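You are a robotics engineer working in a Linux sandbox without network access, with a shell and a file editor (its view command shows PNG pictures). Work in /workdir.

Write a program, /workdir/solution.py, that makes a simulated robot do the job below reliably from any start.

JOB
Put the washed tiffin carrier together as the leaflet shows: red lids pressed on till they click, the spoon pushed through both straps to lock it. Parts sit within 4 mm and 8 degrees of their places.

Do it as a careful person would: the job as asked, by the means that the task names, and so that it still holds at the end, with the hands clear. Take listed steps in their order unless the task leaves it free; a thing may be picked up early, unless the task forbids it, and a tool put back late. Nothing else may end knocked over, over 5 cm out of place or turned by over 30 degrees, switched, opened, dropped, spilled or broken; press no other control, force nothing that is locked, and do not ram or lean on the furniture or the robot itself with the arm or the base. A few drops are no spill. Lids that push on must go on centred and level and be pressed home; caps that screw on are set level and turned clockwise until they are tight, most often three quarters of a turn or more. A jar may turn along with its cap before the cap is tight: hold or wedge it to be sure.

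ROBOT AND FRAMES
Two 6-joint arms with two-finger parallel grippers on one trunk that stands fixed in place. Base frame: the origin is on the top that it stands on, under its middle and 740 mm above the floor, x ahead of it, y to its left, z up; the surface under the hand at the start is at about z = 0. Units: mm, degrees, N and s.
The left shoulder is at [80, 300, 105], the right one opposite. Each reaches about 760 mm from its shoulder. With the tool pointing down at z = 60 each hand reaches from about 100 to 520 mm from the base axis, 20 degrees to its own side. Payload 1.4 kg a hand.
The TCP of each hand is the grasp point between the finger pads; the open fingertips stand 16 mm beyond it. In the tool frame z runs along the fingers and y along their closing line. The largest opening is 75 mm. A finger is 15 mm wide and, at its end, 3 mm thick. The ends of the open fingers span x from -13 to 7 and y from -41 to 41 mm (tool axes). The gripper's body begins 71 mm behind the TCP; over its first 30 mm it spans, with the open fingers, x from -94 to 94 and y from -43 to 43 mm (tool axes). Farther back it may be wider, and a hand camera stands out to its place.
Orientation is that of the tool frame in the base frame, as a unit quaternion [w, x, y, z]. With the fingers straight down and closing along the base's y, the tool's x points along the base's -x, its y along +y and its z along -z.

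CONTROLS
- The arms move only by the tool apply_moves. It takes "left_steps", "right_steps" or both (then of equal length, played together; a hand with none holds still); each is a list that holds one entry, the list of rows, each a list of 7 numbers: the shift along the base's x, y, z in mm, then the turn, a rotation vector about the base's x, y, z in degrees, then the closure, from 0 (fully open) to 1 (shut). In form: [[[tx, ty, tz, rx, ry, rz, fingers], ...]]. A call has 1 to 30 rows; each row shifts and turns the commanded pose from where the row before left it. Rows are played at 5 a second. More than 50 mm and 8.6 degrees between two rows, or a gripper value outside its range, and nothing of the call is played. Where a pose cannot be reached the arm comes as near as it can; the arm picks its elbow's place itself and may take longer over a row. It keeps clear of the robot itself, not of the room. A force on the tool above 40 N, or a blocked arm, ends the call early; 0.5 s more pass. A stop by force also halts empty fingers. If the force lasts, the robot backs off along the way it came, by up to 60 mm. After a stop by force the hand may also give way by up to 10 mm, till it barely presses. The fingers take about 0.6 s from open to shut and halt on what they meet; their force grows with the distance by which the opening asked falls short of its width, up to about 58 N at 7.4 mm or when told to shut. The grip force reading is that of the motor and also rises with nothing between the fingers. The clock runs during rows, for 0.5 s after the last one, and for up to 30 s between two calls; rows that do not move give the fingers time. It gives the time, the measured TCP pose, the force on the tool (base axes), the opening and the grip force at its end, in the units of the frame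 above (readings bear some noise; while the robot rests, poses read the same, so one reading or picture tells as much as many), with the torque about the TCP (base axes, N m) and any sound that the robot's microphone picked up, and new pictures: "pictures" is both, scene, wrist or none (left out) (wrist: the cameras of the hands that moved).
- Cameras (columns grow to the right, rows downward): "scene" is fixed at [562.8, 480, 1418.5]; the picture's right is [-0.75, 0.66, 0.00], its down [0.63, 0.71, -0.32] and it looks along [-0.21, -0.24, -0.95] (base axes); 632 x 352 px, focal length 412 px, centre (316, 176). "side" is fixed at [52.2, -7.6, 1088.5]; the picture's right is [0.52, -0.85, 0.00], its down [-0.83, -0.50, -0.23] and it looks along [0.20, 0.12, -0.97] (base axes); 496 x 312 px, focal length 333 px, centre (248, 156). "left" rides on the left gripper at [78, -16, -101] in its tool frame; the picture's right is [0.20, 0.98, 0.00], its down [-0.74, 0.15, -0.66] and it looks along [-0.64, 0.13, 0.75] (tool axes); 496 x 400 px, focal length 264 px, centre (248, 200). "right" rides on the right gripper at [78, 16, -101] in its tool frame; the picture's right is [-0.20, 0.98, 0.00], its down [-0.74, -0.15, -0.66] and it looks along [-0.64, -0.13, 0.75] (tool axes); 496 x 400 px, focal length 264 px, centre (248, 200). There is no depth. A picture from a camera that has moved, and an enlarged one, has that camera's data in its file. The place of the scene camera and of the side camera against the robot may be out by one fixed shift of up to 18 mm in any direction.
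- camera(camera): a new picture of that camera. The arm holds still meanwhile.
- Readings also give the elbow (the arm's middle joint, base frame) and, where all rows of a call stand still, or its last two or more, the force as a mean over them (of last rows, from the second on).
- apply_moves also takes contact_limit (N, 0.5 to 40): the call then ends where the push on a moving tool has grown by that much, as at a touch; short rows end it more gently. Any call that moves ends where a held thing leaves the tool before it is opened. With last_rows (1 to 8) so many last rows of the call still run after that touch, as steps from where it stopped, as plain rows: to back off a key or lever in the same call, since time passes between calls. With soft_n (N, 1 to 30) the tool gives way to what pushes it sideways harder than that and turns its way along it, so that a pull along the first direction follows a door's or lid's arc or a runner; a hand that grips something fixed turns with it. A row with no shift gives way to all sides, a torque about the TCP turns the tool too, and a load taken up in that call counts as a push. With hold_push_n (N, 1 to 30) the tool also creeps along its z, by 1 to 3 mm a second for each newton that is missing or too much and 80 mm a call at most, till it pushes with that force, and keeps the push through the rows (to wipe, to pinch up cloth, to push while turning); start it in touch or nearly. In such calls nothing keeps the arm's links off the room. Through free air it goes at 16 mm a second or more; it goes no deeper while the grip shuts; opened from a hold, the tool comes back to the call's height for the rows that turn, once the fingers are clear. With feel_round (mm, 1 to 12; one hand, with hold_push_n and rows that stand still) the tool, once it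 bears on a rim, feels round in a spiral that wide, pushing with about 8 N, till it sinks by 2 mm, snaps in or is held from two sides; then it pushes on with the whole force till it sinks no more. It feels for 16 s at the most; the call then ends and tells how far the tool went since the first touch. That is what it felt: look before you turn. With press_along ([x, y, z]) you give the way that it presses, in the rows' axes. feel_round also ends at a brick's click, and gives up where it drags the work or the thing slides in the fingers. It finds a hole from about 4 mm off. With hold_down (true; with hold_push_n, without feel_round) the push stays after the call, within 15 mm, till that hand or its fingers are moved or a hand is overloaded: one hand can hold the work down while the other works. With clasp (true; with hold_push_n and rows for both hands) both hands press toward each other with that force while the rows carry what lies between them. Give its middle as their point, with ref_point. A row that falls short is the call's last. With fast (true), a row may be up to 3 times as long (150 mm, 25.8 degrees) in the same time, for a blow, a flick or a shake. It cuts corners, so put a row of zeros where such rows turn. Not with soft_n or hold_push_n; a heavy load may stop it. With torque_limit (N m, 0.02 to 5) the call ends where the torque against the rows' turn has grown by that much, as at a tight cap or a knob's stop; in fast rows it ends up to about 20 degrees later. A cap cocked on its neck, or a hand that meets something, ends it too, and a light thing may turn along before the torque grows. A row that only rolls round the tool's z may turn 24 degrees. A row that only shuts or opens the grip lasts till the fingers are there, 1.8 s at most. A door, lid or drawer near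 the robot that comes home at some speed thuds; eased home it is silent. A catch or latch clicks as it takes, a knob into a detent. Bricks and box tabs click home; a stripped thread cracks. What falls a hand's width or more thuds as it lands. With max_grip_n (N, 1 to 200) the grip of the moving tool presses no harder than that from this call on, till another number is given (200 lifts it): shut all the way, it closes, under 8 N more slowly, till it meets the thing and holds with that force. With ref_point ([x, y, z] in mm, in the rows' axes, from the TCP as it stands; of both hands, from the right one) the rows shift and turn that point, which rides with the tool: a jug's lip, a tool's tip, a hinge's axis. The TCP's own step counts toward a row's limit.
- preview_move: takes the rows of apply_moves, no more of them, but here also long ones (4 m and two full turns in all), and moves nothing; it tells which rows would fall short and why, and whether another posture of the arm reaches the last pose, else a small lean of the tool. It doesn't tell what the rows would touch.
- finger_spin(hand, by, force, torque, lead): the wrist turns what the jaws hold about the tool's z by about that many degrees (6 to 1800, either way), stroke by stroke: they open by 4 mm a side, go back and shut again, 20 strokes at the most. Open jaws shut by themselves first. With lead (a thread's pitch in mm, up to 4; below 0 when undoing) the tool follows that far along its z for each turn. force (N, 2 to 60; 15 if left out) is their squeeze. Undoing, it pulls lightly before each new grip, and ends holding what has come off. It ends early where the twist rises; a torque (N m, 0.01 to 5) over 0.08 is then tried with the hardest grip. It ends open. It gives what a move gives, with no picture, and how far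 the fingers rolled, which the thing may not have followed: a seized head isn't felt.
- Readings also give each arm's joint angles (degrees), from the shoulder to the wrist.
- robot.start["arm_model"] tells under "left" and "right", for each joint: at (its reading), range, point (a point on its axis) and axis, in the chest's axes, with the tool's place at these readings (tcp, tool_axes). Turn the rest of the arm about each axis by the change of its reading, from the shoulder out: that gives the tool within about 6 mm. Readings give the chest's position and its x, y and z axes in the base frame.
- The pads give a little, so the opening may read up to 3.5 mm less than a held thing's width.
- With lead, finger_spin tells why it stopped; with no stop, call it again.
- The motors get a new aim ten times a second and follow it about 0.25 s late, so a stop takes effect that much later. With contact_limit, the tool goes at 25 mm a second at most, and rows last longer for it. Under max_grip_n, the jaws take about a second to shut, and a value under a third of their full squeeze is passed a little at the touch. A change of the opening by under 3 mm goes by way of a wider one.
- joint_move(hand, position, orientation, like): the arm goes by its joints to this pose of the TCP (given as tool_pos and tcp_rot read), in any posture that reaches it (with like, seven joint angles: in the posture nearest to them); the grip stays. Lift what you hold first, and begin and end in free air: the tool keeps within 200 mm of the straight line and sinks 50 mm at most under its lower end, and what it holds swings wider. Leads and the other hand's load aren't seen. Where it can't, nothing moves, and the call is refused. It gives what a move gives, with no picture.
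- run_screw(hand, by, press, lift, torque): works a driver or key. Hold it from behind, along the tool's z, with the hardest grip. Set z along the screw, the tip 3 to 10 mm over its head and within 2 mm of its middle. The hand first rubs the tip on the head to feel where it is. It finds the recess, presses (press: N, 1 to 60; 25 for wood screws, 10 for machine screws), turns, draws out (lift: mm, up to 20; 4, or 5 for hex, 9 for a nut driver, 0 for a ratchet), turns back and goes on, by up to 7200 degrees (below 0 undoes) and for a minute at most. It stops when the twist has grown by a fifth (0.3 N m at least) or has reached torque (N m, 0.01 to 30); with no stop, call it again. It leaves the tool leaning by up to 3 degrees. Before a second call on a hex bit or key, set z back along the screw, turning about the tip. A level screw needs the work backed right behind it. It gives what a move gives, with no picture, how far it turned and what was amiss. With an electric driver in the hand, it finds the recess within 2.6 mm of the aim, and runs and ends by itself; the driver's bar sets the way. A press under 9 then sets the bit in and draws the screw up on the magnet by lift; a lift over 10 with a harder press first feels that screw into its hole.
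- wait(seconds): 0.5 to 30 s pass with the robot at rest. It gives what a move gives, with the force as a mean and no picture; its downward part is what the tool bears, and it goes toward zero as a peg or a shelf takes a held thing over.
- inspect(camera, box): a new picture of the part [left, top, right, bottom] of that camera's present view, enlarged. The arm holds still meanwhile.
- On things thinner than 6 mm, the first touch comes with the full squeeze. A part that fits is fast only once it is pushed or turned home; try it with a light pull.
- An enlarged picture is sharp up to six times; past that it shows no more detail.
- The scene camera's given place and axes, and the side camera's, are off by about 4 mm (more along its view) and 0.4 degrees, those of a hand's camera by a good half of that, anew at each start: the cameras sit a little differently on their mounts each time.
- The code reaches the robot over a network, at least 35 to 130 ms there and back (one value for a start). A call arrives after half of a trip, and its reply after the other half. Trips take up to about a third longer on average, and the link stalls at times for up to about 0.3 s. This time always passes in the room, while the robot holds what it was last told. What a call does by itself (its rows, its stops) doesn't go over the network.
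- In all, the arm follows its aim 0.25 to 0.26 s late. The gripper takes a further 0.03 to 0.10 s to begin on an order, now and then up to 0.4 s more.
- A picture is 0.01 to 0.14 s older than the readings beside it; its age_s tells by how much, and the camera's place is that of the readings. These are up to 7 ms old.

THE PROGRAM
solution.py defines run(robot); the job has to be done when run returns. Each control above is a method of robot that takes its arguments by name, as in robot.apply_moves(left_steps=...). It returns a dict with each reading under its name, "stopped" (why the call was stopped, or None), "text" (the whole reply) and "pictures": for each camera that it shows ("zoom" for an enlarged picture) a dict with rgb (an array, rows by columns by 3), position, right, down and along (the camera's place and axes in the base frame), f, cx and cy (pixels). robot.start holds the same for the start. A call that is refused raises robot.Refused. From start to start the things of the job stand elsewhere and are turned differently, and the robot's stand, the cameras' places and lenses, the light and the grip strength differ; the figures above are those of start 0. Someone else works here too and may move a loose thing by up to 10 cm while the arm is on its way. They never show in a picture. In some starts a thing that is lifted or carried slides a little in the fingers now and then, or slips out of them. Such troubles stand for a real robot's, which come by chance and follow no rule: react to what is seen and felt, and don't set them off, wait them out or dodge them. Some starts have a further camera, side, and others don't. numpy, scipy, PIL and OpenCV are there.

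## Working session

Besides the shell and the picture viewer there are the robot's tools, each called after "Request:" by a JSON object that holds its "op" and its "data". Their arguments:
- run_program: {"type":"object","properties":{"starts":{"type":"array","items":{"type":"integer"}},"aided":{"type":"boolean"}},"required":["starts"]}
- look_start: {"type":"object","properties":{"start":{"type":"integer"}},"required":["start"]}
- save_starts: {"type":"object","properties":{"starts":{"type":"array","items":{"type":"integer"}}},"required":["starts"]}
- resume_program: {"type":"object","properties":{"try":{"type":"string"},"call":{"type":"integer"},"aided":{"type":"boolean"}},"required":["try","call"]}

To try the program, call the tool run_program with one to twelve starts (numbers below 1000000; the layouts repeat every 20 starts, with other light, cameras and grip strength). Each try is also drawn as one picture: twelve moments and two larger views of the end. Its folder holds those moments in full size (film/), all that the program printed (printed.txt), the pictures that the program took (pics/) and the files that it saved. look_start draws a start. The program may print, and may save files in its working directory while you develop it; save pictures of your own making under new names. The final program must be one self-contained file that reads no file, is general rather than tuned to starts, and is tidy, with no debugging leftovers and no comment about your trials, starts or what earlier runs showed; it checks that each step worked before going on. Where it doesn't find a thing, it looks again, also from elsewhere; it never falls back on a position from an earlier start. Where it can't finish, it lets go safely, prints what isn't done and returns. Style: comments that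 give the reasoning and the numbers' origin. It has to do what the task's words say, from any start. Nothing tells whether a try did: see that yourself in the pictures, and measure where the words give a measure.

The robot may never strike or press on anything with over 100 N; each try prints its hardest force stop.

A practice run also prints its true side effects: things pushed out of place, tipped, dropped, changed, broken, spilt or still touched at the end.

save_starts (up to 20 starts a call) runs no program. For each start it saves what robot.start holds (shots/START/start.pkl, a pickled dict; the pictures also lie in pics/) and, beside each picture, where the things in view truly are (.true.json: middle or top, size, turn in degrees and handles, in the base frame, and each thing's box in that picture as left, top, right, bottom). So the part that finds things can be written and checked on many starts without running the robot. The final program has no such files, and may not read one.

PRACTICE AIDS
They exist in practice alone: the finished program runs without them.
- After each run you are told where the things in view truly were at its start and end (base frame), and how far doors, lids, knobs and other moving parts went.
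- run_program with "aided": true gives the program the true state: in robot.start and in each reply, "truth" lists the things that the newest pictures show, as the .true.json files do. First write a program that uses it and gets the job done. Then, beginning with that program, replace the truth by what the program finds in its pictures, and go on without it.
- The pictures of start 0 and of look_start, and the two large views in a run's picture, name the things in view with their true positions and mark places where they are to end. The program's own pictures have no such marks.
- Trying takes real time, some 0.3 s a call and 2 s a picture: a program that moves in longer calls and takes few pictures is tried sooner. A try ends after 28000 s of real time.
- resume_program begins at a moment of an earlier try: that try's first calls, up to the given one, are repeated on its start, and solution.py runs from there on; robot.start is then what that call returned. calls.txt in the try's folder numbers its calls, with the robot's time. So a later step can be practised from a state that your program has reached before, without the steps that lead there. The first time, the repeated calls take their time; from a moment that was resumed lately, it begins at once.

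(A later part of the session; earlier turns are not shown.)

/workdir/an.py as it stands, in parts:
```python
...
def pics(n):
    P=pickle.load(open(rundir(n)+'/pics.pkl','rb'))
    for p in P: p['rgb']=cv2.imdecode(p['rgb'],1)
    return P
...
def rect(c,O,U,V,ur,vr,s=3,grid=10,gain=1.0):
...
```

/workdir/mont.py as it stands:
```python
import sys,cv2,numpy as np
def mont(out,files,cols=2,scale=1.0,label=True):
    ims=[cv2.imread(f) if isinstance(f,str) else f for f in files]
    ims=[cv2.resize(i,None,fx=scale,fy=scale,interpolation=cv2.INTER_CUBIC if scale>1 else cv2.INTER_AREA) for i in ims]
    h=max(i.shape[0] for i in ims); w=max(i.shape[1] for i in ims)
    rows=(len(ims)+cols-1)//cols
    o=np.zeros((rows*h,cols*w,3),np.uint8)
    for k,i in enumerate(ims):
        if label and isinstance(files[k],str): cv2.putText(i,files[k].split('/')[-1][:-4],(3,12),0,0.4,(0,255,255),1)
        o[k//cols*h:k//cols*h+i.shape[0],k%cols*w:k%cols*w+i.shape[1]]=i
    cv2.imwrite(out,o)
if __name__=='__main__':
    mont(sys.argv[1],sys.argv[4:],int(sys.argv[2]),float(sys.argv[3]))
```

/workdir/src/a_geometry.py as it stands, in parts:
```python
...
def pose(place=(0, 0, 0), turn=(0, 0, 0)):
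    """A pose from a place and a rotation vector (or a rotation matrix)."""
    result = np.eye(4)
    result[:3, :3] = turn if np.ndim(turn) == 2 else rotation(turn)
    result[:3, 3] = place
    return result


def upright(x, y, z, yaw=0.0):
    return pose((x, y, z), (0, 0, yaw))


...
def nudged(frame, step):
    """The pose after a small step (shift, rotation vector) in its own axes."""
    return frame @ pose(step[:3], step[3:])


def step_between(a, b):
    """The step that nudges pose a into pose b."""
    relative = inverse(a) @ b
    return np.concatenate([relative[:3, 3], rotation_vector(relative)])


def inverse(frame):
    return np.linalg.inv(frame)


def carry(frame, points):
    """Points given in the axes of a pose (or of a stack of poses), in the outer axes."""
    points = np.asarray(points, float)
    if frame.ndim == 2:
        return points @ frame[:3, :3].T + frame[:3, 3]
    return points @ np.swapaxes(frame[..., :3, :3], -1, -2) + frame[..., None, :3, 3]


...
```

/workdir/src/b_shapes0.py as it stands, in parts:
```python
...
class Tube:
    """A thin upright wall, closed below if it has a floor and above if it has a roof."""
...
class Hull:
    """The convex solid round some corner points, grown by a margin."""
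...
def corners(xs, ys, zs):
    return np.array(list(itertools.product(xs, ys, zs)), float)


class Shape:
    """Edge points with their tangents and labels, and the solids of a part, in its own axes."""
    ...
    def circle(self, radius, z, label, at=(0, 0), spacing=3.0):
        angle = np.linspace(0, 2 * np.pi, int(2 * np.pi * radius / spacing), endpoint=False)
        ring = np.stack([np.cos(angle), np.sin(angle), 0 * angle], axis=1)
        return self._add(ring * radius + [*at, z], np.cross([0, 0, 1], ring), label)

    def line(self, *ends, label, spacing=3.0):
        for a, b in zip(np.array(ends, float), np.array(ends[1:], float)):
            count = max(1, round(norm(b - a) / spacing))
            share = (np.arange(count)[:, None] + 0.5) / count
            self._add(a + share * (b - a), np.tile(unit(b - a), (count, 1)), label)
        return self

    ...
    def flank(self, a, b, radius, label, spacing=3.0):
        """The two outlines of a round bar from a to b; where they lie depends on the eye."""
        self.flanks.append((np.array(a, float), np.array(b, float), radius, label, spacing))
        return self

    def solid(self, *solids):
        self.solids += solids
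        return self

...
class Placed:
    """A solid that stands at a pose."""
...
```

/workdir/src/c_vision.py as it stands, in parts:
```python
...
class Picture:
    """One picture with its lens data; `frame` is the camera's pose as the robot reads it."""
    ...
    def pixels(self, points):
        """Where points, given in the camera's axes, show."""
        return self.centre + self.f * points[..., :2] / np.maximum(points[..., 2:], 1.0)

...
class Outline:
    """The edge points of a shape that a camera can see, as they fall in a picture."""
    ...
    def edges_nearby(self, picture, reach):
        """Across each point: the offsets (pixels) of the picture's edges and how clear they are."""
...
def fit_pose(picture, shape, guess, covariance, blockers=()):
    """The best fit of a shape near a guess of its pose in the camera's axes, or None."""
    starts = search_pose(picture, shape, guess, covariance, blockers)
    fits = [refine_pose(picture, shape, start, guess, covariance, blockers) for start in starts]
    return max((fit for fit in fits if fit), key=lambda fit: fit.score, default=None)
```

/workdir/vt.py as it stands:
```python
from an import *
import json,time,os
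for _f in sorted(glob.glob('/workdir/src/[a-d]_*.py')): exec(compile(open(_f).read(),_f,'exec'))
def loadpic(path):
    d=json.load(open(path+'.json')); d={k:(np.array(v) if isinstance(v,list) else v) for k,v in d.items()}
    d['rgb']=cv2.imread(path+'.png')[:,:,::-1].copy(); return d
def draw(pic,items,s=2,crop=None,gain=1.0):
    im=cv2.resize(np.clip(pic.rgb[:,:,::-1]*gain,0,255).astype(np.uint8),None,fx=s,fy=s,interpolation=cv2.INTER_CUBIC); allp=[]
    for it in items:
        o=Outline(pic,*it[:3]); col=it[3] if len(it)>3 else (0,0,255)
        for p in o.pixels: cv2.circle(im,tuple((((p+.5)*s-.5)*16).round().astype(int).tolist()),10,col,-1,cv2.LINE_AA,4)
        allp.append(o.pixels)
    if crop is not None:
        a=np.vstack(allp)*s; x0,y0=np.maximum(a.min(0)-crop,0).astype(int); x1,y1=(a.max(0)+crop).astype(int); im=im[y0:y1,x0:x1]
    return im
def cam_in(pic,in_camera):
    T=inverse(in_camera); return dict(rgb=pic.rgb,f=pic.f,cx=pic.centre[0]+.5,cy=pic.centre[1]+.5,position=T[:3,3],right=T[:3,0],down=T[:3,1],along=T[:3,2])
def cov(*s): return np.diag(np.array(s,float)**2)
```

View /workdir/tmp/a.png

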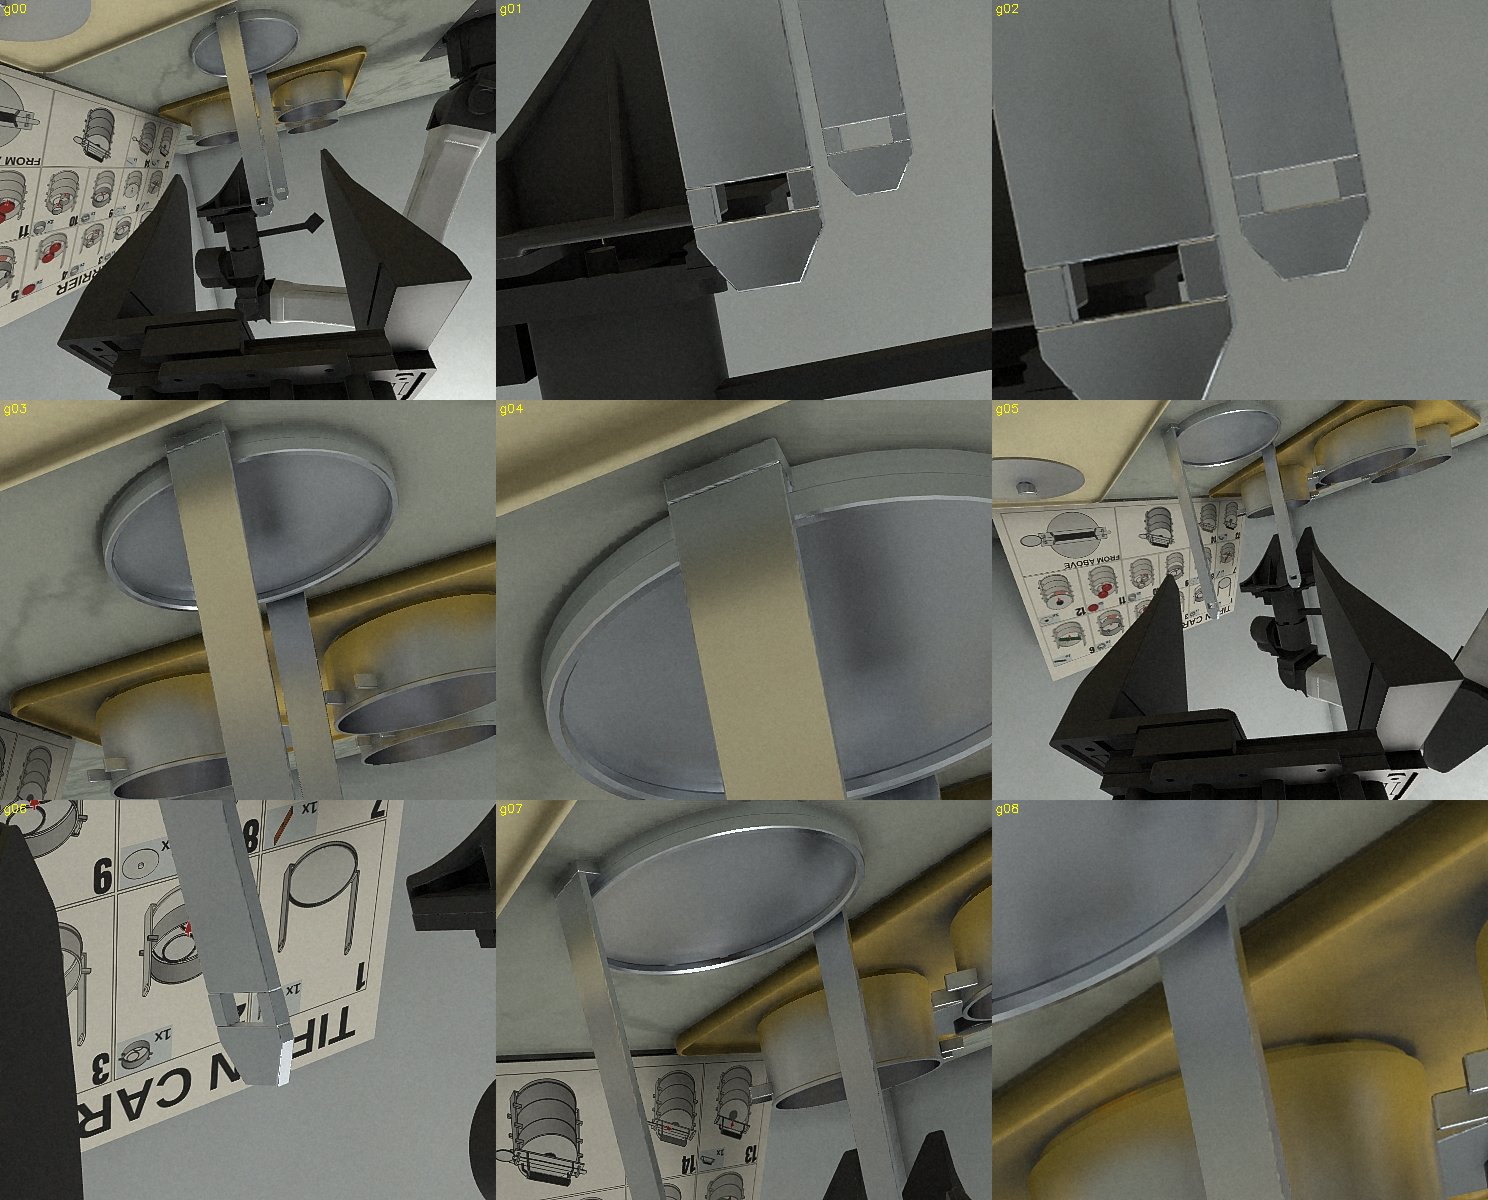

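View /workdir/tmp/b.png

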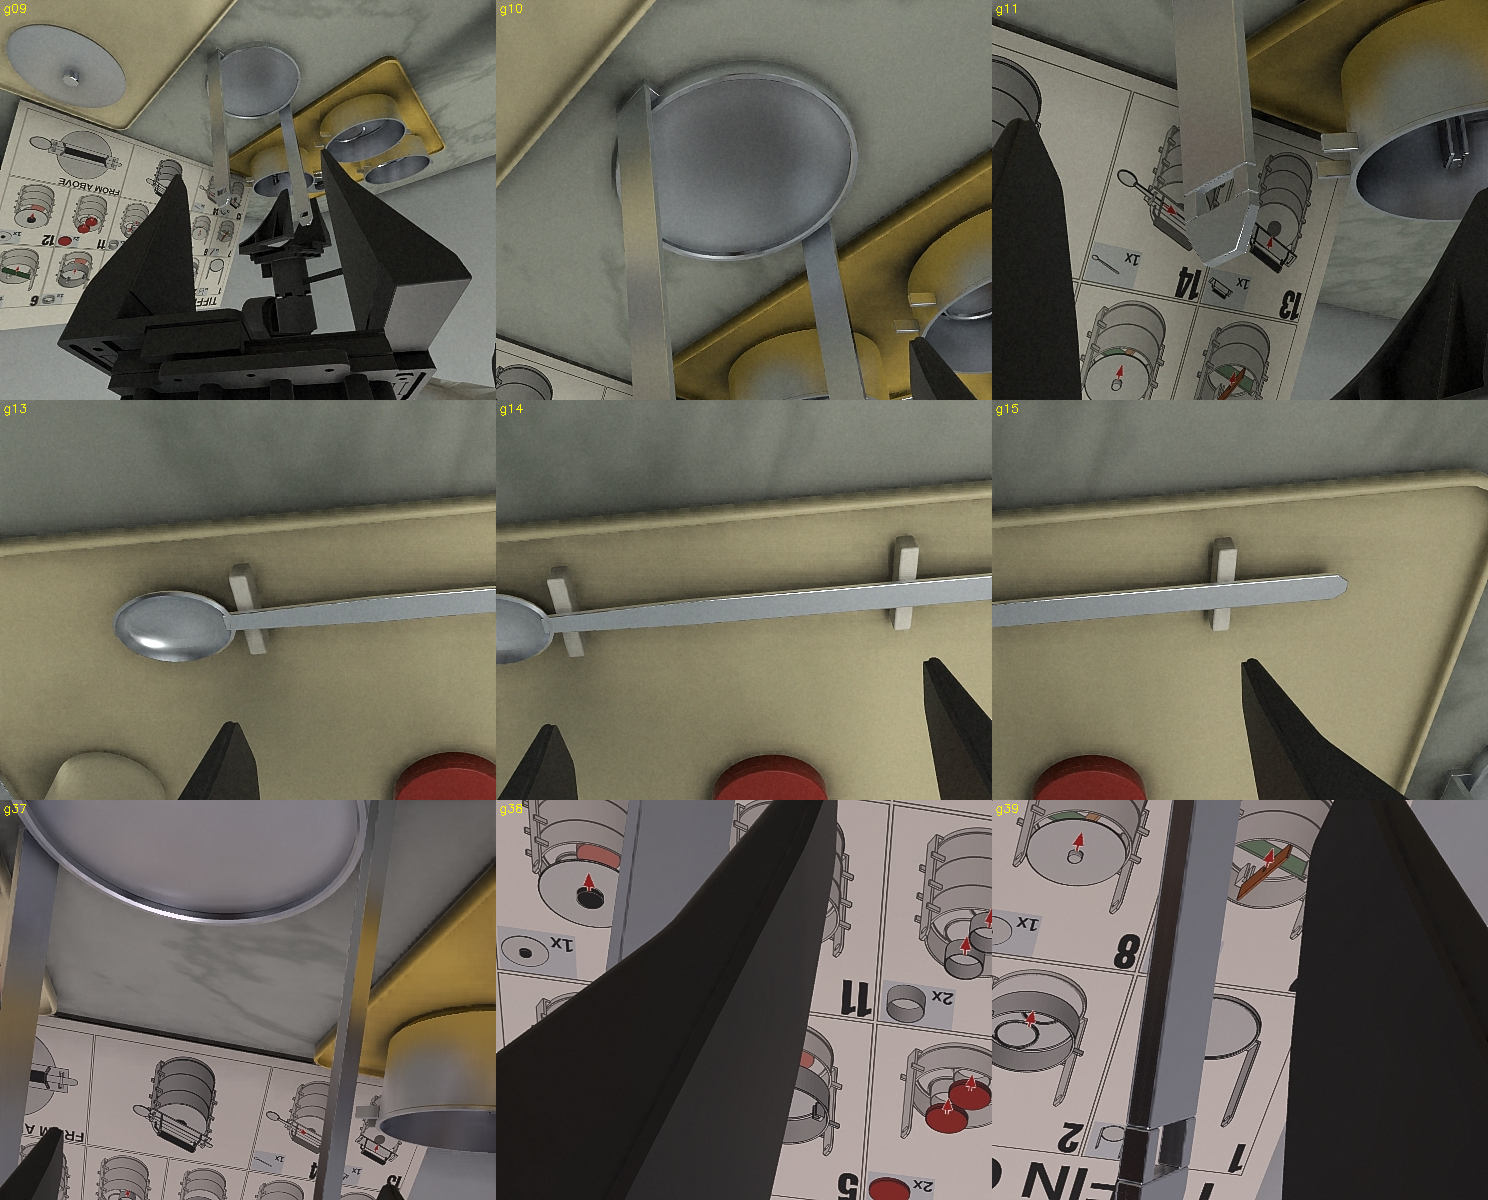

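```bash
cd /workdir && cat > meas.py <<'EOF'
from vt import *
from scipy.optimize import least_squares
def joint_fit(views,make,params,sig,iters=(6,4,3,2,1.5,1.2,1.0),fixed=(),verbose=True):
    """views: list of [pose in camera,[Picture...]]; make(params)->Shape with a constant point count. Fits poses and params."""
    names=[k for k in params if k not in fixed]; p=dict(params); p0=dict(params)
    for sigma in iters:
        sh=make(p); n=len(names); V=len(views); H=np.zeros((n+6*V,)*2); g=np.zeros(n+6*V)
        D=[]
        for k in names:
            s2=make(dict(p,**{k:p[k]+1e-3}))
            D.append((s2.points-sh.points)/1e-3 if len(s2.points)==len(sh.points) else (sh.points-make(dict(p,**{k:p[k]-1e-3})).points)/1e-3)
        from scipy.spatial import cKDTree
        tree=cKDTree(sh.points); sup=[]
        for vi,(T,ps) in enumerate(views):
            for pic in ps:
                o=Outline(pic,sh,T)
                if o.count<4: continue
                dist,idx=tree.query(o.points)
                J=np.zeros((o.count,n+6*V)); J[:,n+6*vi:n+6*vi+6]=o.across
                for j in range(n): J[:,j]=(o.across[:,:3]*D[j][idx]).sum(1)*(dist<1e-6)
                s=sigma*max(1,(pic.f/264)**.6)
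                off,cl=o.edges_nearby(pic,3*s+1); l=cl*np.exp(-.5*(off/s)**2); l/=l.sum(1,keepdims=True)+.12
                w=l.sum(1); H+=(J.T*w)@J; g+=J.T@(l*off).sum(1); sup.append(round(w.mean(),2))
        pr=np.concatenate([[1/sig**2]*n,np.tile([1e-3]*6,V)]); 
        g[:n]-=pr[:n]*np.array([p[k]-p0[k] for k in names])
        d=np.linalg.solve(H+np.diag(pr),g)
        for j,k in enumerate(names): p[k]+=d[j]
        for vi in range(V): views[vi][0]=nudged(views[vi][0],d[n+6*vi:n+6*vi+6])
    C=np.linalg.inv(H+np.diag(pr))
    if verbose: print({k:(round(p[k],2),round(float(np.sqrt(C[j,j])),2)) for j,k in enumerate(names)},sup)
    return p
def pnp(pic,pts,px,guess):
    r=least_squares(lambda x:np.r_[(pic.pixels(carry(nudged(guess,x),pts))-px).ravel(),x*.01],np.zeros(6)); return nudged(guess,r.x)
def cam_err_cov(pic,T,s=(12,12,12,3,3,3)):
    return cov(*s)
EOF
cat > tmp/m1.py <<'EOF'
import sys; sys.path.insert(0,'/workdir')
from meas import *
P=[Picture(p) for p in pics(6)]
def frame(p):
    s=Shape().circle(p['ro'],p['h'],'ring',spacing=4*p['ro']/60).circle(p['ri'],p['h'],'ring',spacing=4*p['ri']/60).circle(p['ro'],0,'foot',spacing=4*p['ro']/60).solid(Tube(p['ro']-.4,0,p['h']-.2,floor=True))
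    w,t,a,b=p['w'],p['tipw'],p['w0'],p['w1']
    for sx in (-1,1):
        for x in (p['xi'],p['xo']):
            x*=sx
            for sy in (-1,1):
                s.line((x,sy*w,p['h']),(x,sy*w,p['sh']),label='strap',spacing=(p['sh']-p['h'])/60).line((x,sy*w,p['sh']),(x,sy*t,184),label='tip',spacing=np.hypot(184-p['sh'],w-t)/6)
                s.line((x,sy*p['ww'],a),(x,sy*p['ww'],b),label='win',spacing=(b-a)/6)
            s.line((x,-t,184),(x,t,184),label='tip',spacing=t/4)
            for z in (a,b): s.line((x,-p['ww'],z),(x,p['ww'],z),label='win',spacing=p['ww']/4)
        xs=(sx*p['xi'],sx*p['xo'])
        s.solid(Hull(corners(xs,(-w,w),(0,a)),-.1),Hull(corners(xs,(-w,-p['ww']),(a,b)),-.1),Hull(corners(xs,(w,p['ww']),(a,b)),-.1),Hull(np.vstack([corners(xs,(-w,w),(b,p['sh'])),corners(xs,(-t,t),(184,))]),-.1))
    return s
p=dict(ro=60.5,ri=57.5,h=8,w=10,tipw=5,w0=167,w1=174,ww=5.5,xi=65,xo=68,sh=176)
W=upright(350,150,0,-90); views=[]
for grp in ([0,1,2,3,4],[5,6,7,8],[9,10,11],[36,37,39]):
    f=fit_pose(P[grp[0]],frame(p),inverse(P[grp[0]].frame)@W,cov(12,12,12,3,3,3)); print(f.support,step_between(inverse(P[grp[0]].frame)@W,f.in_camera))
    views.append([f.in_camera,[P[i] for i in grp]])
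p=joint_fit(views,frame,p,2,iters=(3,3,2,2,1.5,1.2,1,.7,.7,.5))
ims=[draw(pic,[(frame(p),T)],1) for T,ps in views for pic in ps]
mont('tmp/a.png',ims,4,.9); pickle.dump([v[0] for v in views],open('tmp/fv.pkl','wb'))
EOF
python3 tmp/m1.py
```

```text
0.8827897571478996 [-3.65  0.35 -1.8   1.29 -0.6   3.33]
0.8419862658097338 [ 5.46  9.24 -6.83  1.16 -3.61  2.46]
0.7977788693539718 [ 6.23  0.72 -4.64  0.04 -1.76  4.15]
0.5772480386149822 [ 25.12  -7.36 -11.15   3.66  -0.48   2.38]
{'ro': (np.float64(59.46), 0.04), 'ri': (np.float64(58.47), 0.04), 'h': (np.float64(8.19), 0.04), 'w': (np.float64(9.78), 0.01), 'tipw': (np.float64(4.97), 0.05), 'w0': (np.float64(167.21), 0.03), 'w1': (np.float64(173.32), 0.03), 'ww': (np.float64(6.04), 0.02), 'xi': (np.float64(67.3), 0.09), 'xo': (np.float64(69.52), 0.08), 'sh': (np.float64(176.1), 0.07)} [np.float64(0.71), np.float64(0.89), np.float64(0.89), np.float64(0.78), np.float64(0.77), np.float64(0.65), np.float64(0.75), np.float64(0.76), np.float64(0.74), np.float64(0.63), np.float64(0.73), np.float64(0.72), np.float64(0.34), np.float64(0.45), np.float64(0.51)]
```

View /workdir/tmp/a.png

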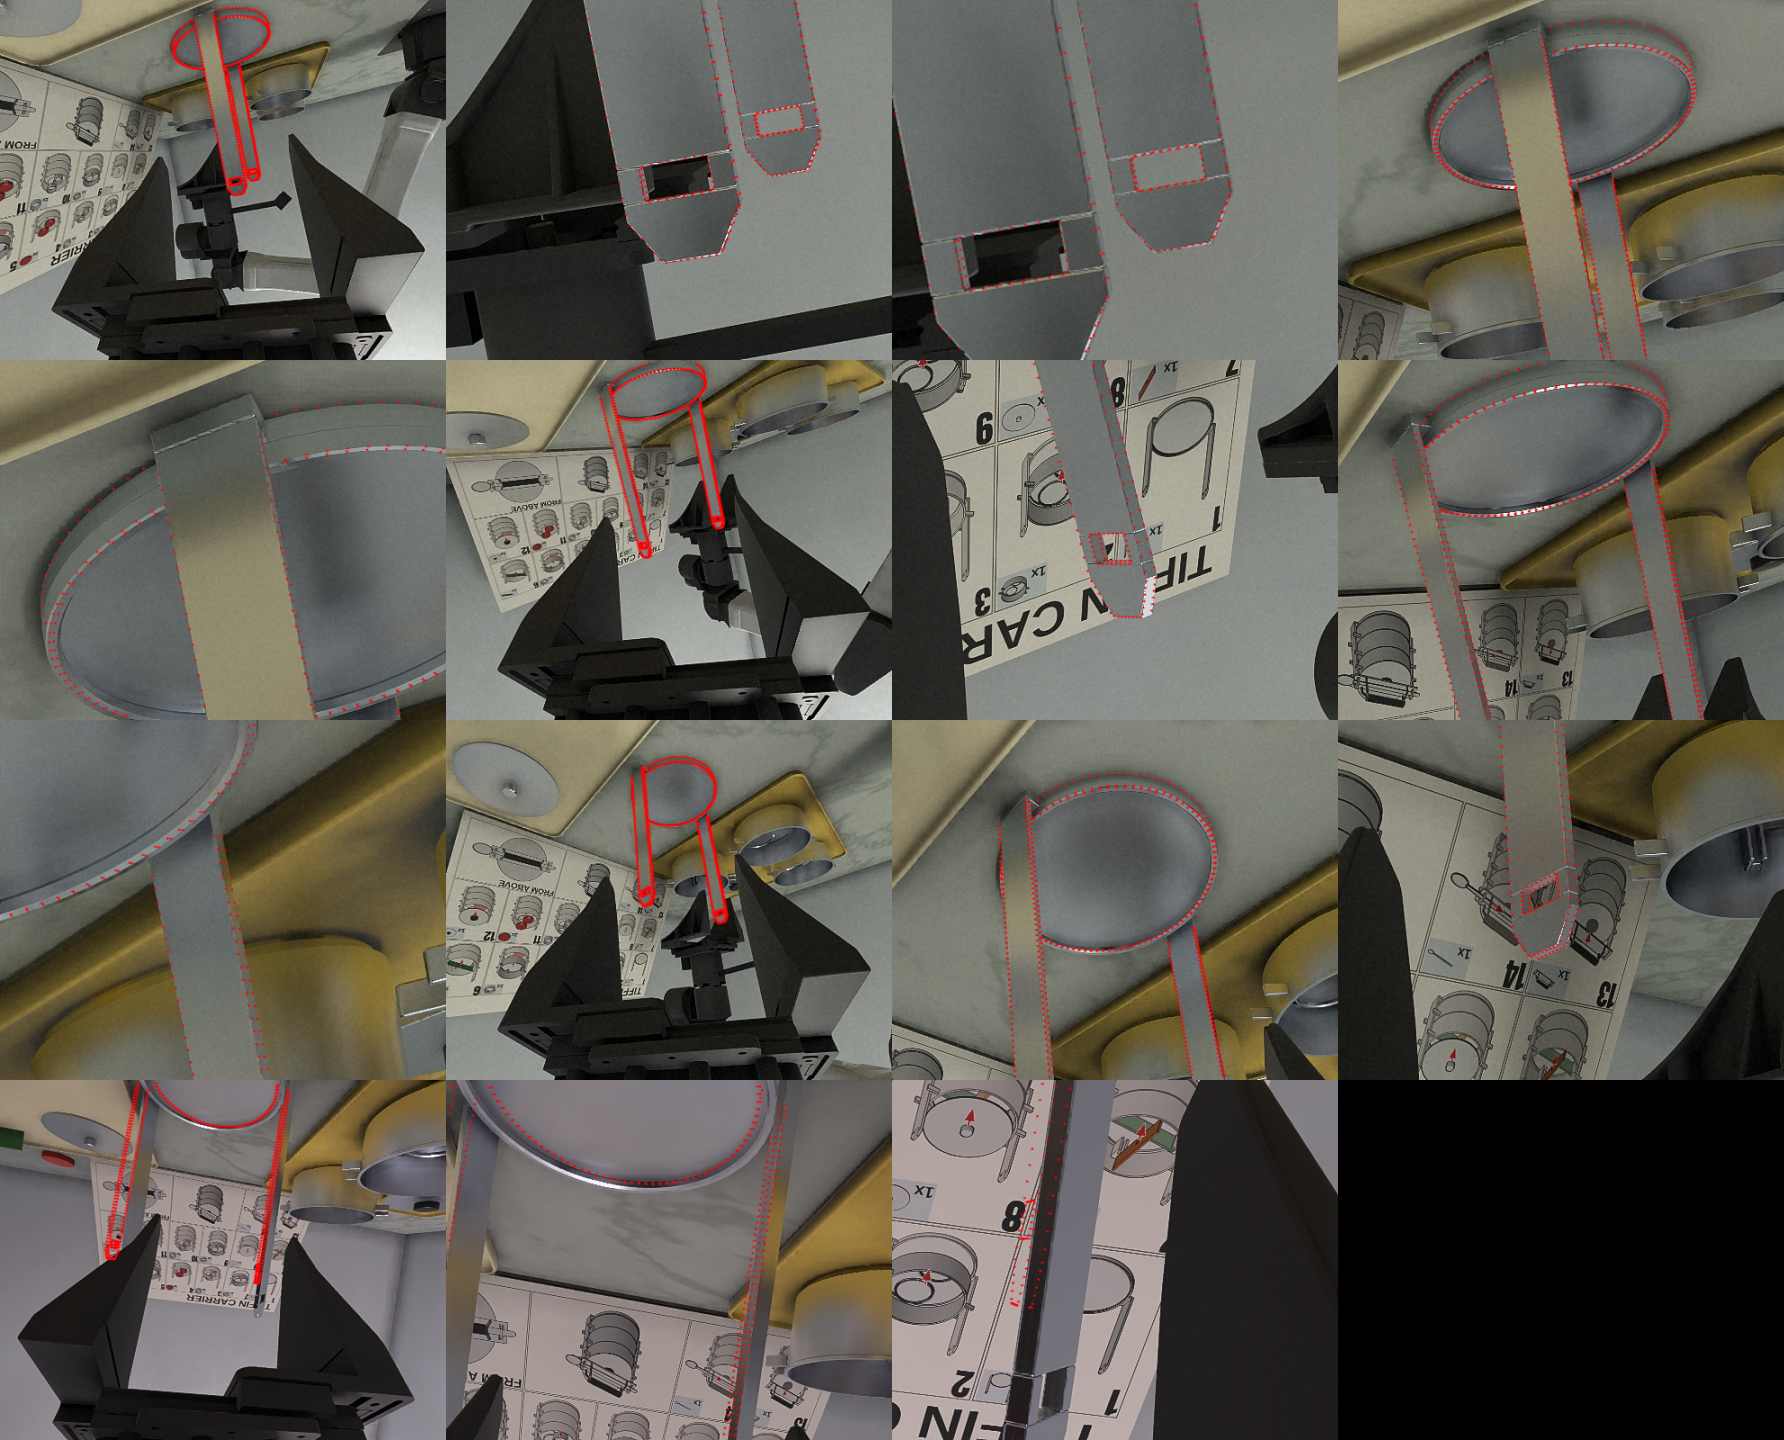

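```bash
cd /workdir && sed -i 's/,\[36,37,39\])/)/; s/p=joint_fit(views,frame,p,2,iters=.*/p=joint_fit(views,frame,p,1,iters=(2,1.5,1.2,1,.7,.7,.5,.5,.5),fixed=("xo","ro","ri"));p=joint_fit(views,frame,p,1,iters=(.5,.5,.5,.5))/; s/h=8,/h=7,/' tmp/m1.py && sed -i 's/{k:(round(p\[k\],2),/{k:(round(float(p[k]),2),/; s/sup.append(round(w.mean(),2))/sup.append(round(float(w.mean()),2))/' meas.py && cat >> tmp/m1.py <<'EOF'
r=[]
r.append(rect(cam_in(P[1],views[0][0]),(68,0,0),(0,1,0),(0,0,-1),(-16,16),(-188,-160),16,2))
r.append(rect(cam_in(P[4],views[0][0]),(68,0,0),(0,1,0),(0,0,-1),(-16,16),(-22,6),16,2,1.5))
r.append(rect(cam_in(P[7],views[1][0]),(0,0,0),(.87,-.5,0),(0,0,-1),(-75,75),(-22,30),4,5))
mont('tmp/a.png',r[:2]+[draw(P[4],[(frame(p),views[0][0])],1),draw(P[8],[(frame(p),views[1][0])],1),draw(P[7],[(frame(p),views[1][0])],1),draw(P[10],[(frame(p),views[2][0])],1)],3,1)
EOF
python3 tmp/m1.py; python3 mont.py tmp/b.png 3 1.0 tmp/g1[78].png tmp/g2[0124568].png
```

```text
0.886564940171105 [-4.56  0.48 -1.71  1.31 -0.59  3.36]
0.8394335226836673 [ 4.4  10.36 -6.47  1.16 -3.59  2.75]
0.803018027461448 [ 5.74  1.04 -4.64  0.13 -1.64  4.19]
{'h': (7.46, 0.04), 'w': (9.92, 0.01), 'tipw': (5.0, 0.05), 'w0': (167.08, 0.04), 'w1': (173.36, 0.03), 'ww': (6.08, 0.02), 'xi': (65.32, 0.03), 'sh': (176.08, 0.07)} [0.73, 0.89, 0.88, 0.81, 0.8, 0.67, 0.83, 0.79, 0.83, 0.64, 0.79, 0.81]
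{'ro': (60.26, 0.04), 'ri': (56.94, 0.04), 'h': (7.61, 0.04), 'w': (9.9, 0.01), 'tipw': (4.93, 0.05), 'w0': (167.04, 0.04), 'w1': (173.3, 0.03), 'ww': (6.06, 0.02), 'xi': (65.35, 0.11), 'xo': (68.02, 0.11), 'sh': (176.02, 0.07)} [0.72, 0.88, 0.89, 0.81, 0.82, 0.67, 0.84, 0.79, 0.84, 0.64, 0.79, 0.8]
```

View /workdir/tmp/a.png

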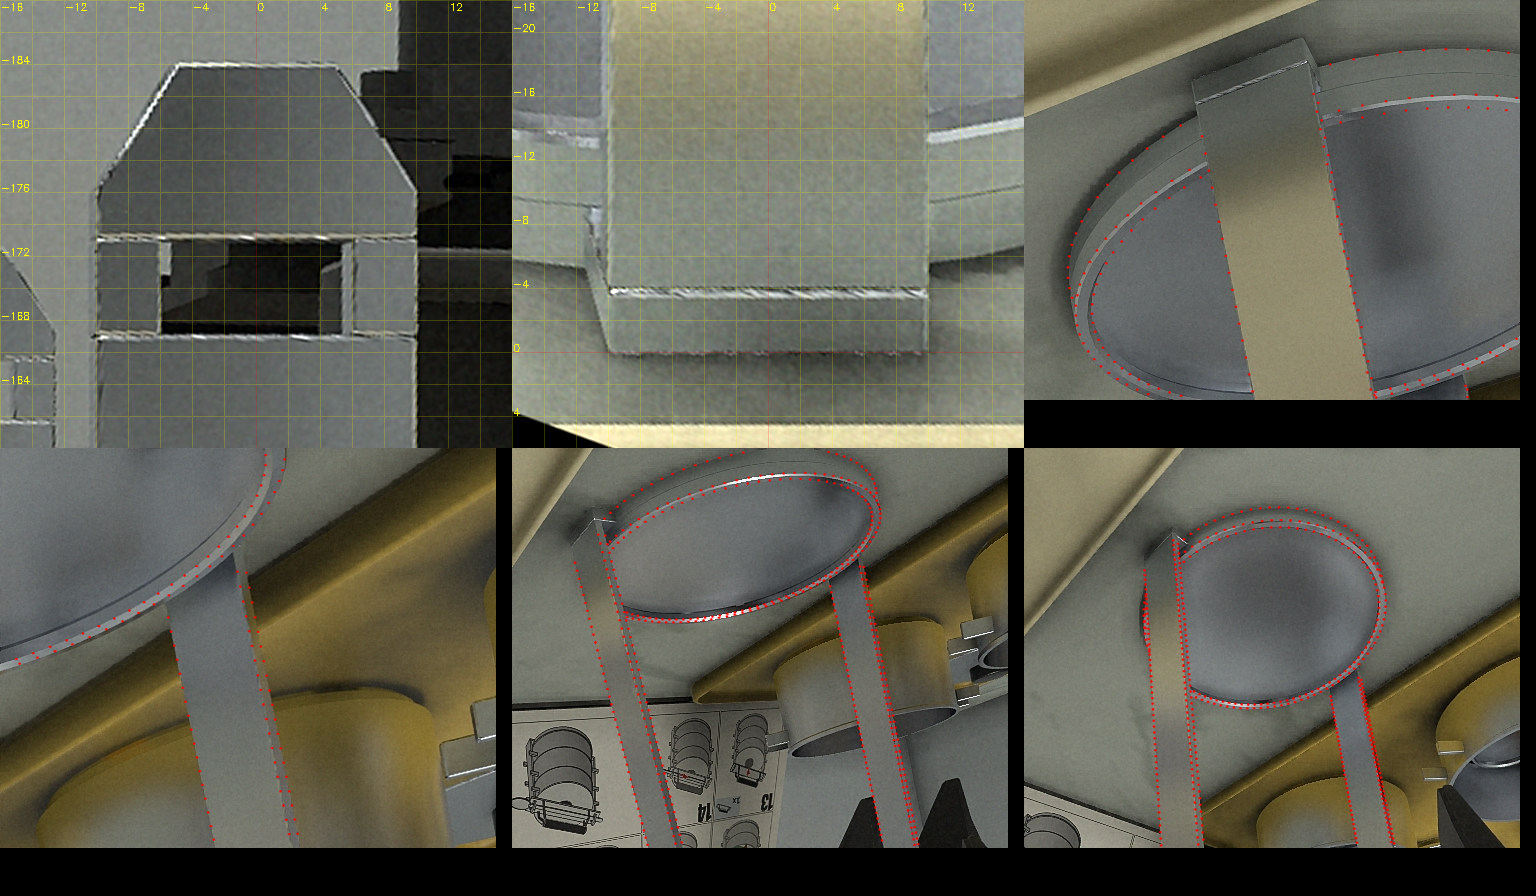

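View /workdir/tmp/b.png

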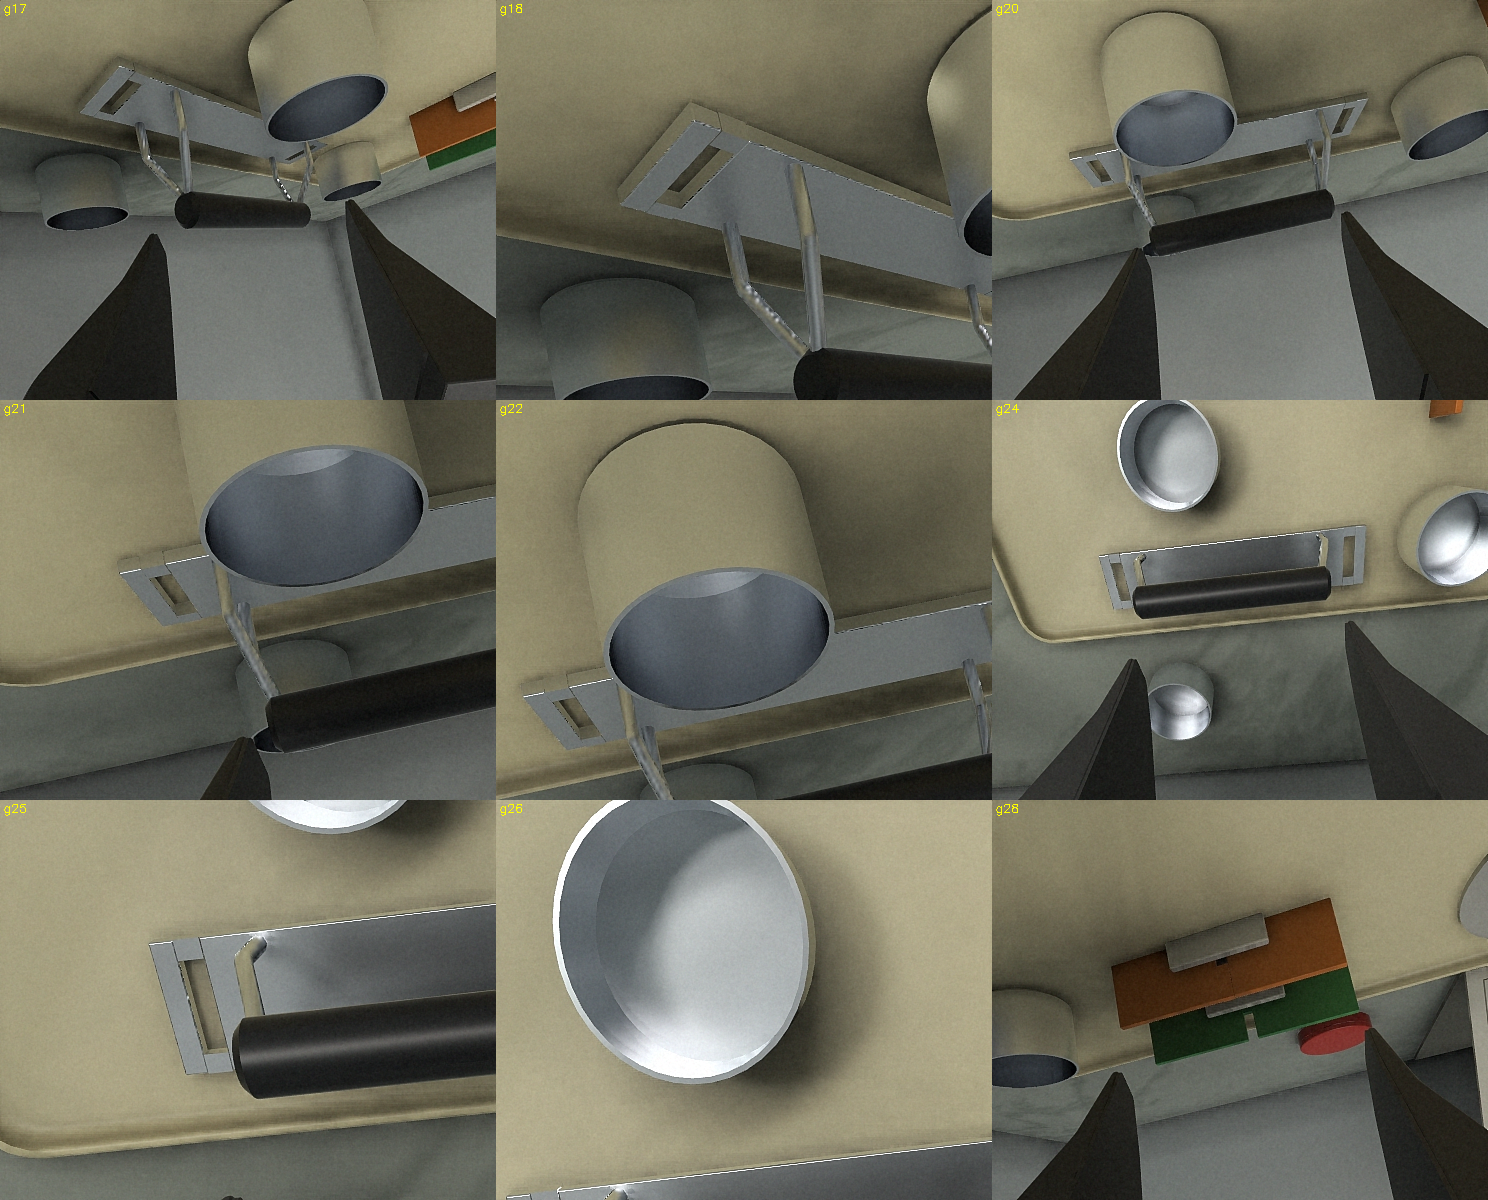

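```bash
cd /workdir
cat > tmp/m2.py <<'EOF'
import sys; sys.path.insert(0,'/workdir')
from meas import *
P=[Picture(p) for p in pics(6)]
def handle(p):
    s=Shape(); t=p['t']; L=75.5; w=16
    for sy in (-1,1):
        for z in (0,t): s.line((-L,sy*w,z),(L,sy*w,z),label='plate')
    for sx in (-1,1):
        for z in (0,t): s.line((sx*L,-w,z),(sx*L,w,z),label='plate',spacing=2)
        a,b,sw=sx*p['s0'],sx*p['s1'],p['sw']
        s.line((a,-sw,t),(a,sw,t),label='slot',spacing=sw/6).line((b,-sw,t),(b,sw,t),label='slot',spacing=sw/6)
        for sy in (-1,1):
            s.line((a,sy*sw,t),(b,sy*sw,t),label='slot',spacing=abs(a-b)/4)
            s.flank((sx*p['lx'],sy*p['ly'],t),(sx*p['lx'],sy*p['ly'],p['lz']),2,'leg',2).flank((sx*p['lx'],sy*p['ly'],p['lz']),(sx*p['lx2'],sy*2,48),2,'leg',2)
    s.flank((-p['bl'],0,48),(p['bl'],0,48),8,'bar')
    s.solid(Hull(corners((-L,L),(-w,w),(0,t)),-.1),Placed(Tube(7.6,-p['bl'],p['bl'],True,True),pose((0,0,48),(0,90,0))))
    return s
p=dict(t=3,s0=63.5,s1=69.5,sw=11.5,lx=50,ly=12,lz=20,lx2=45,bl=50)
W=upright(340,-287,4,0); views=[]
fv=pickle.load(open('tmp/fv.pkl','rb'))
for grp in ([17,16,18],[20,19,21,22],[24,23,25]):
    f=fit_pose(P[grp[0]],handle(p),inverse(P[grp[0]].frame)@W,cov(10,10,10,3,3,3)); print(f.support,step_between(inverse(P[grp[0]].frame)@W,f.in_camera))
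    views.append([f.in_camera,[P[i] for i in grp]])
p=joint_fit(views,handle,p,1,iters=(2,1.5,1.2,1,.7,.7,.5),fixed=('lx','ly','lz','lx2','bl'))
ims=[draw(pic,[(handle(p),T)],1) for T,ps in views for pic in ps if pic.f>300]
ims.append(rect(cam_in(P[25],views[2][0]),(0,0,p['t']),(1,0,0),(0,-1,0),(-82,-40),(-18,18),11,2))
ims.append(rect(cam_in(P[18],views[0][0]),(0,12,0),(1,0,0),(0,0,-1),(-80,-10),(-56,4),6.6,5))
mont('tmp/a.png',ims,3,1); pickle.dump([v[0] for v in views],open('tmp/hv.pkl','wb'))
EOF
python3 tmp/m2.py
```

```text
0.7126067400012635 [ 1.41 -6.32 -4.74 -4.14  3.8   3.27]
0.7136276911465863 [-6.31 -7.98  1.16 -2.42  5.45  3.6 ]
0.8712359823644663 [-5.42  5.79  0.21  0.89  1.42  4.69]
{'t': (3.73, 0.03), 's0': (63.55, 0.04), 's1': (69.92, 0.04), 'sw': (11.28, 0.06)} [0.6, 0.55, 0.7, 0.61, 0.61, 0.64, 0.69, 0.73, 0.64, 0.77]
```

View /workdir/tmp/a.png

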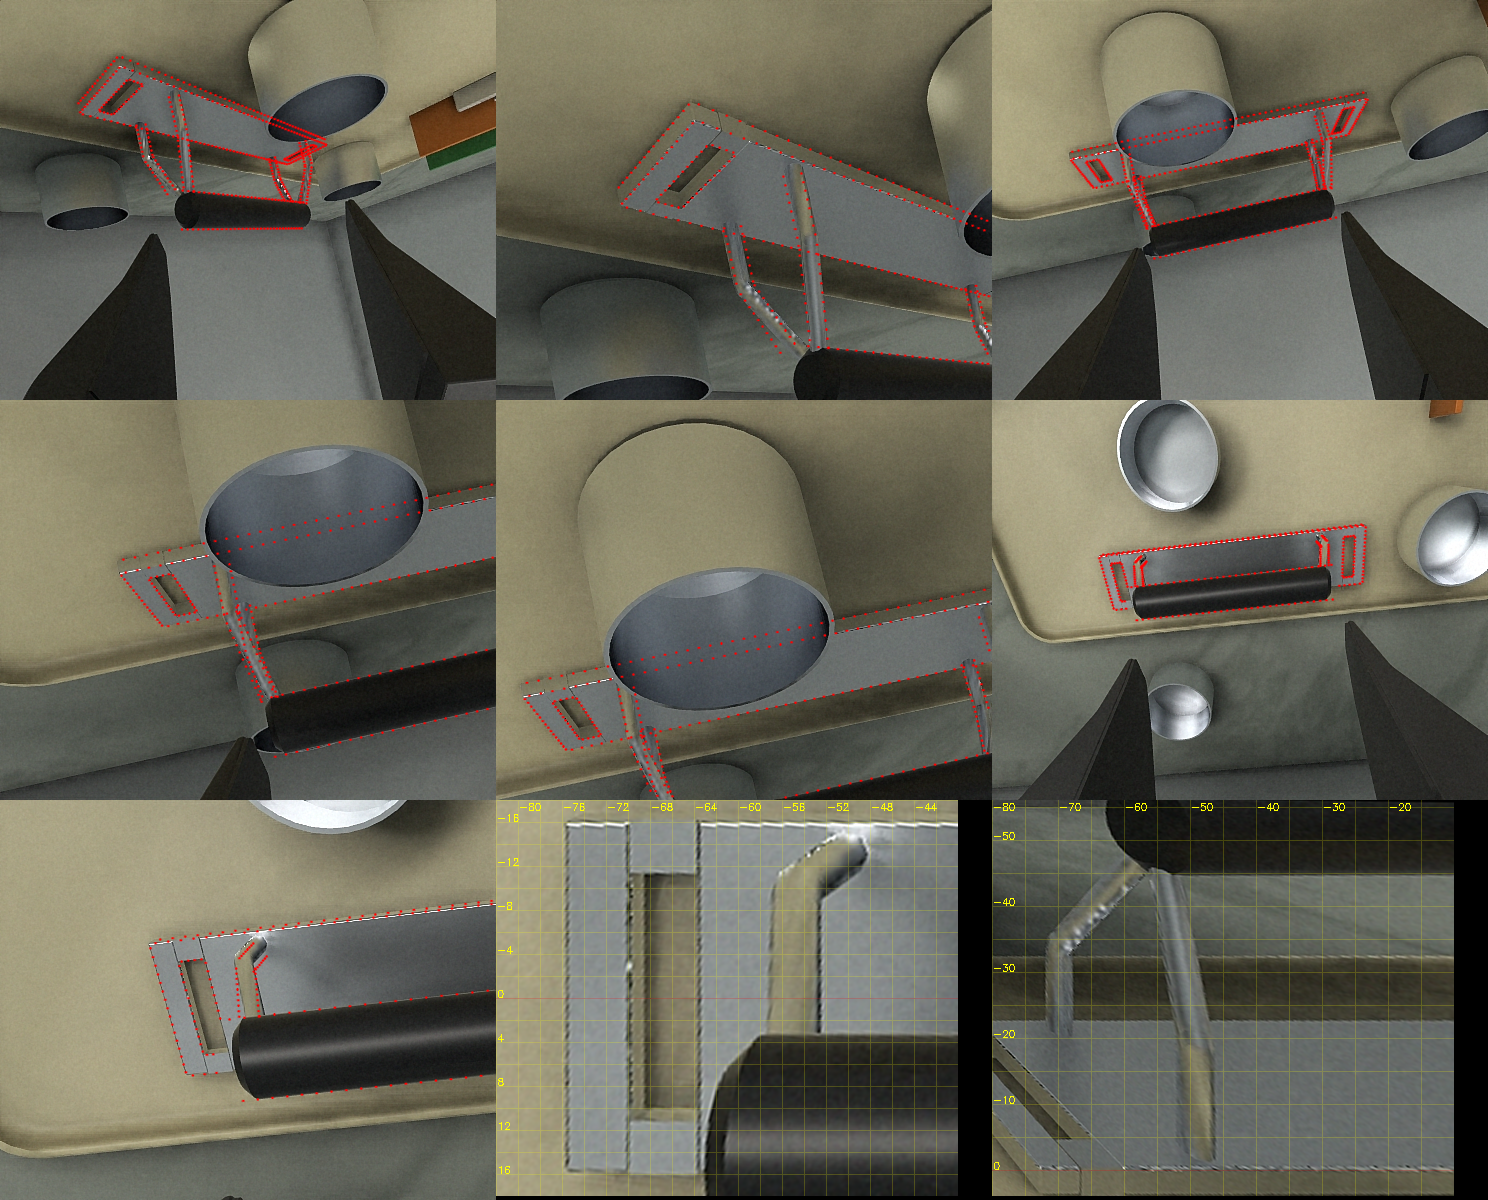

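```bash
cd /workdir; python3 mont.py tmp/b.png 3 1.0 tmp/g3[0235].png tmp/g4[1457].png tmp/g49.png
```

```text
(no output)
```

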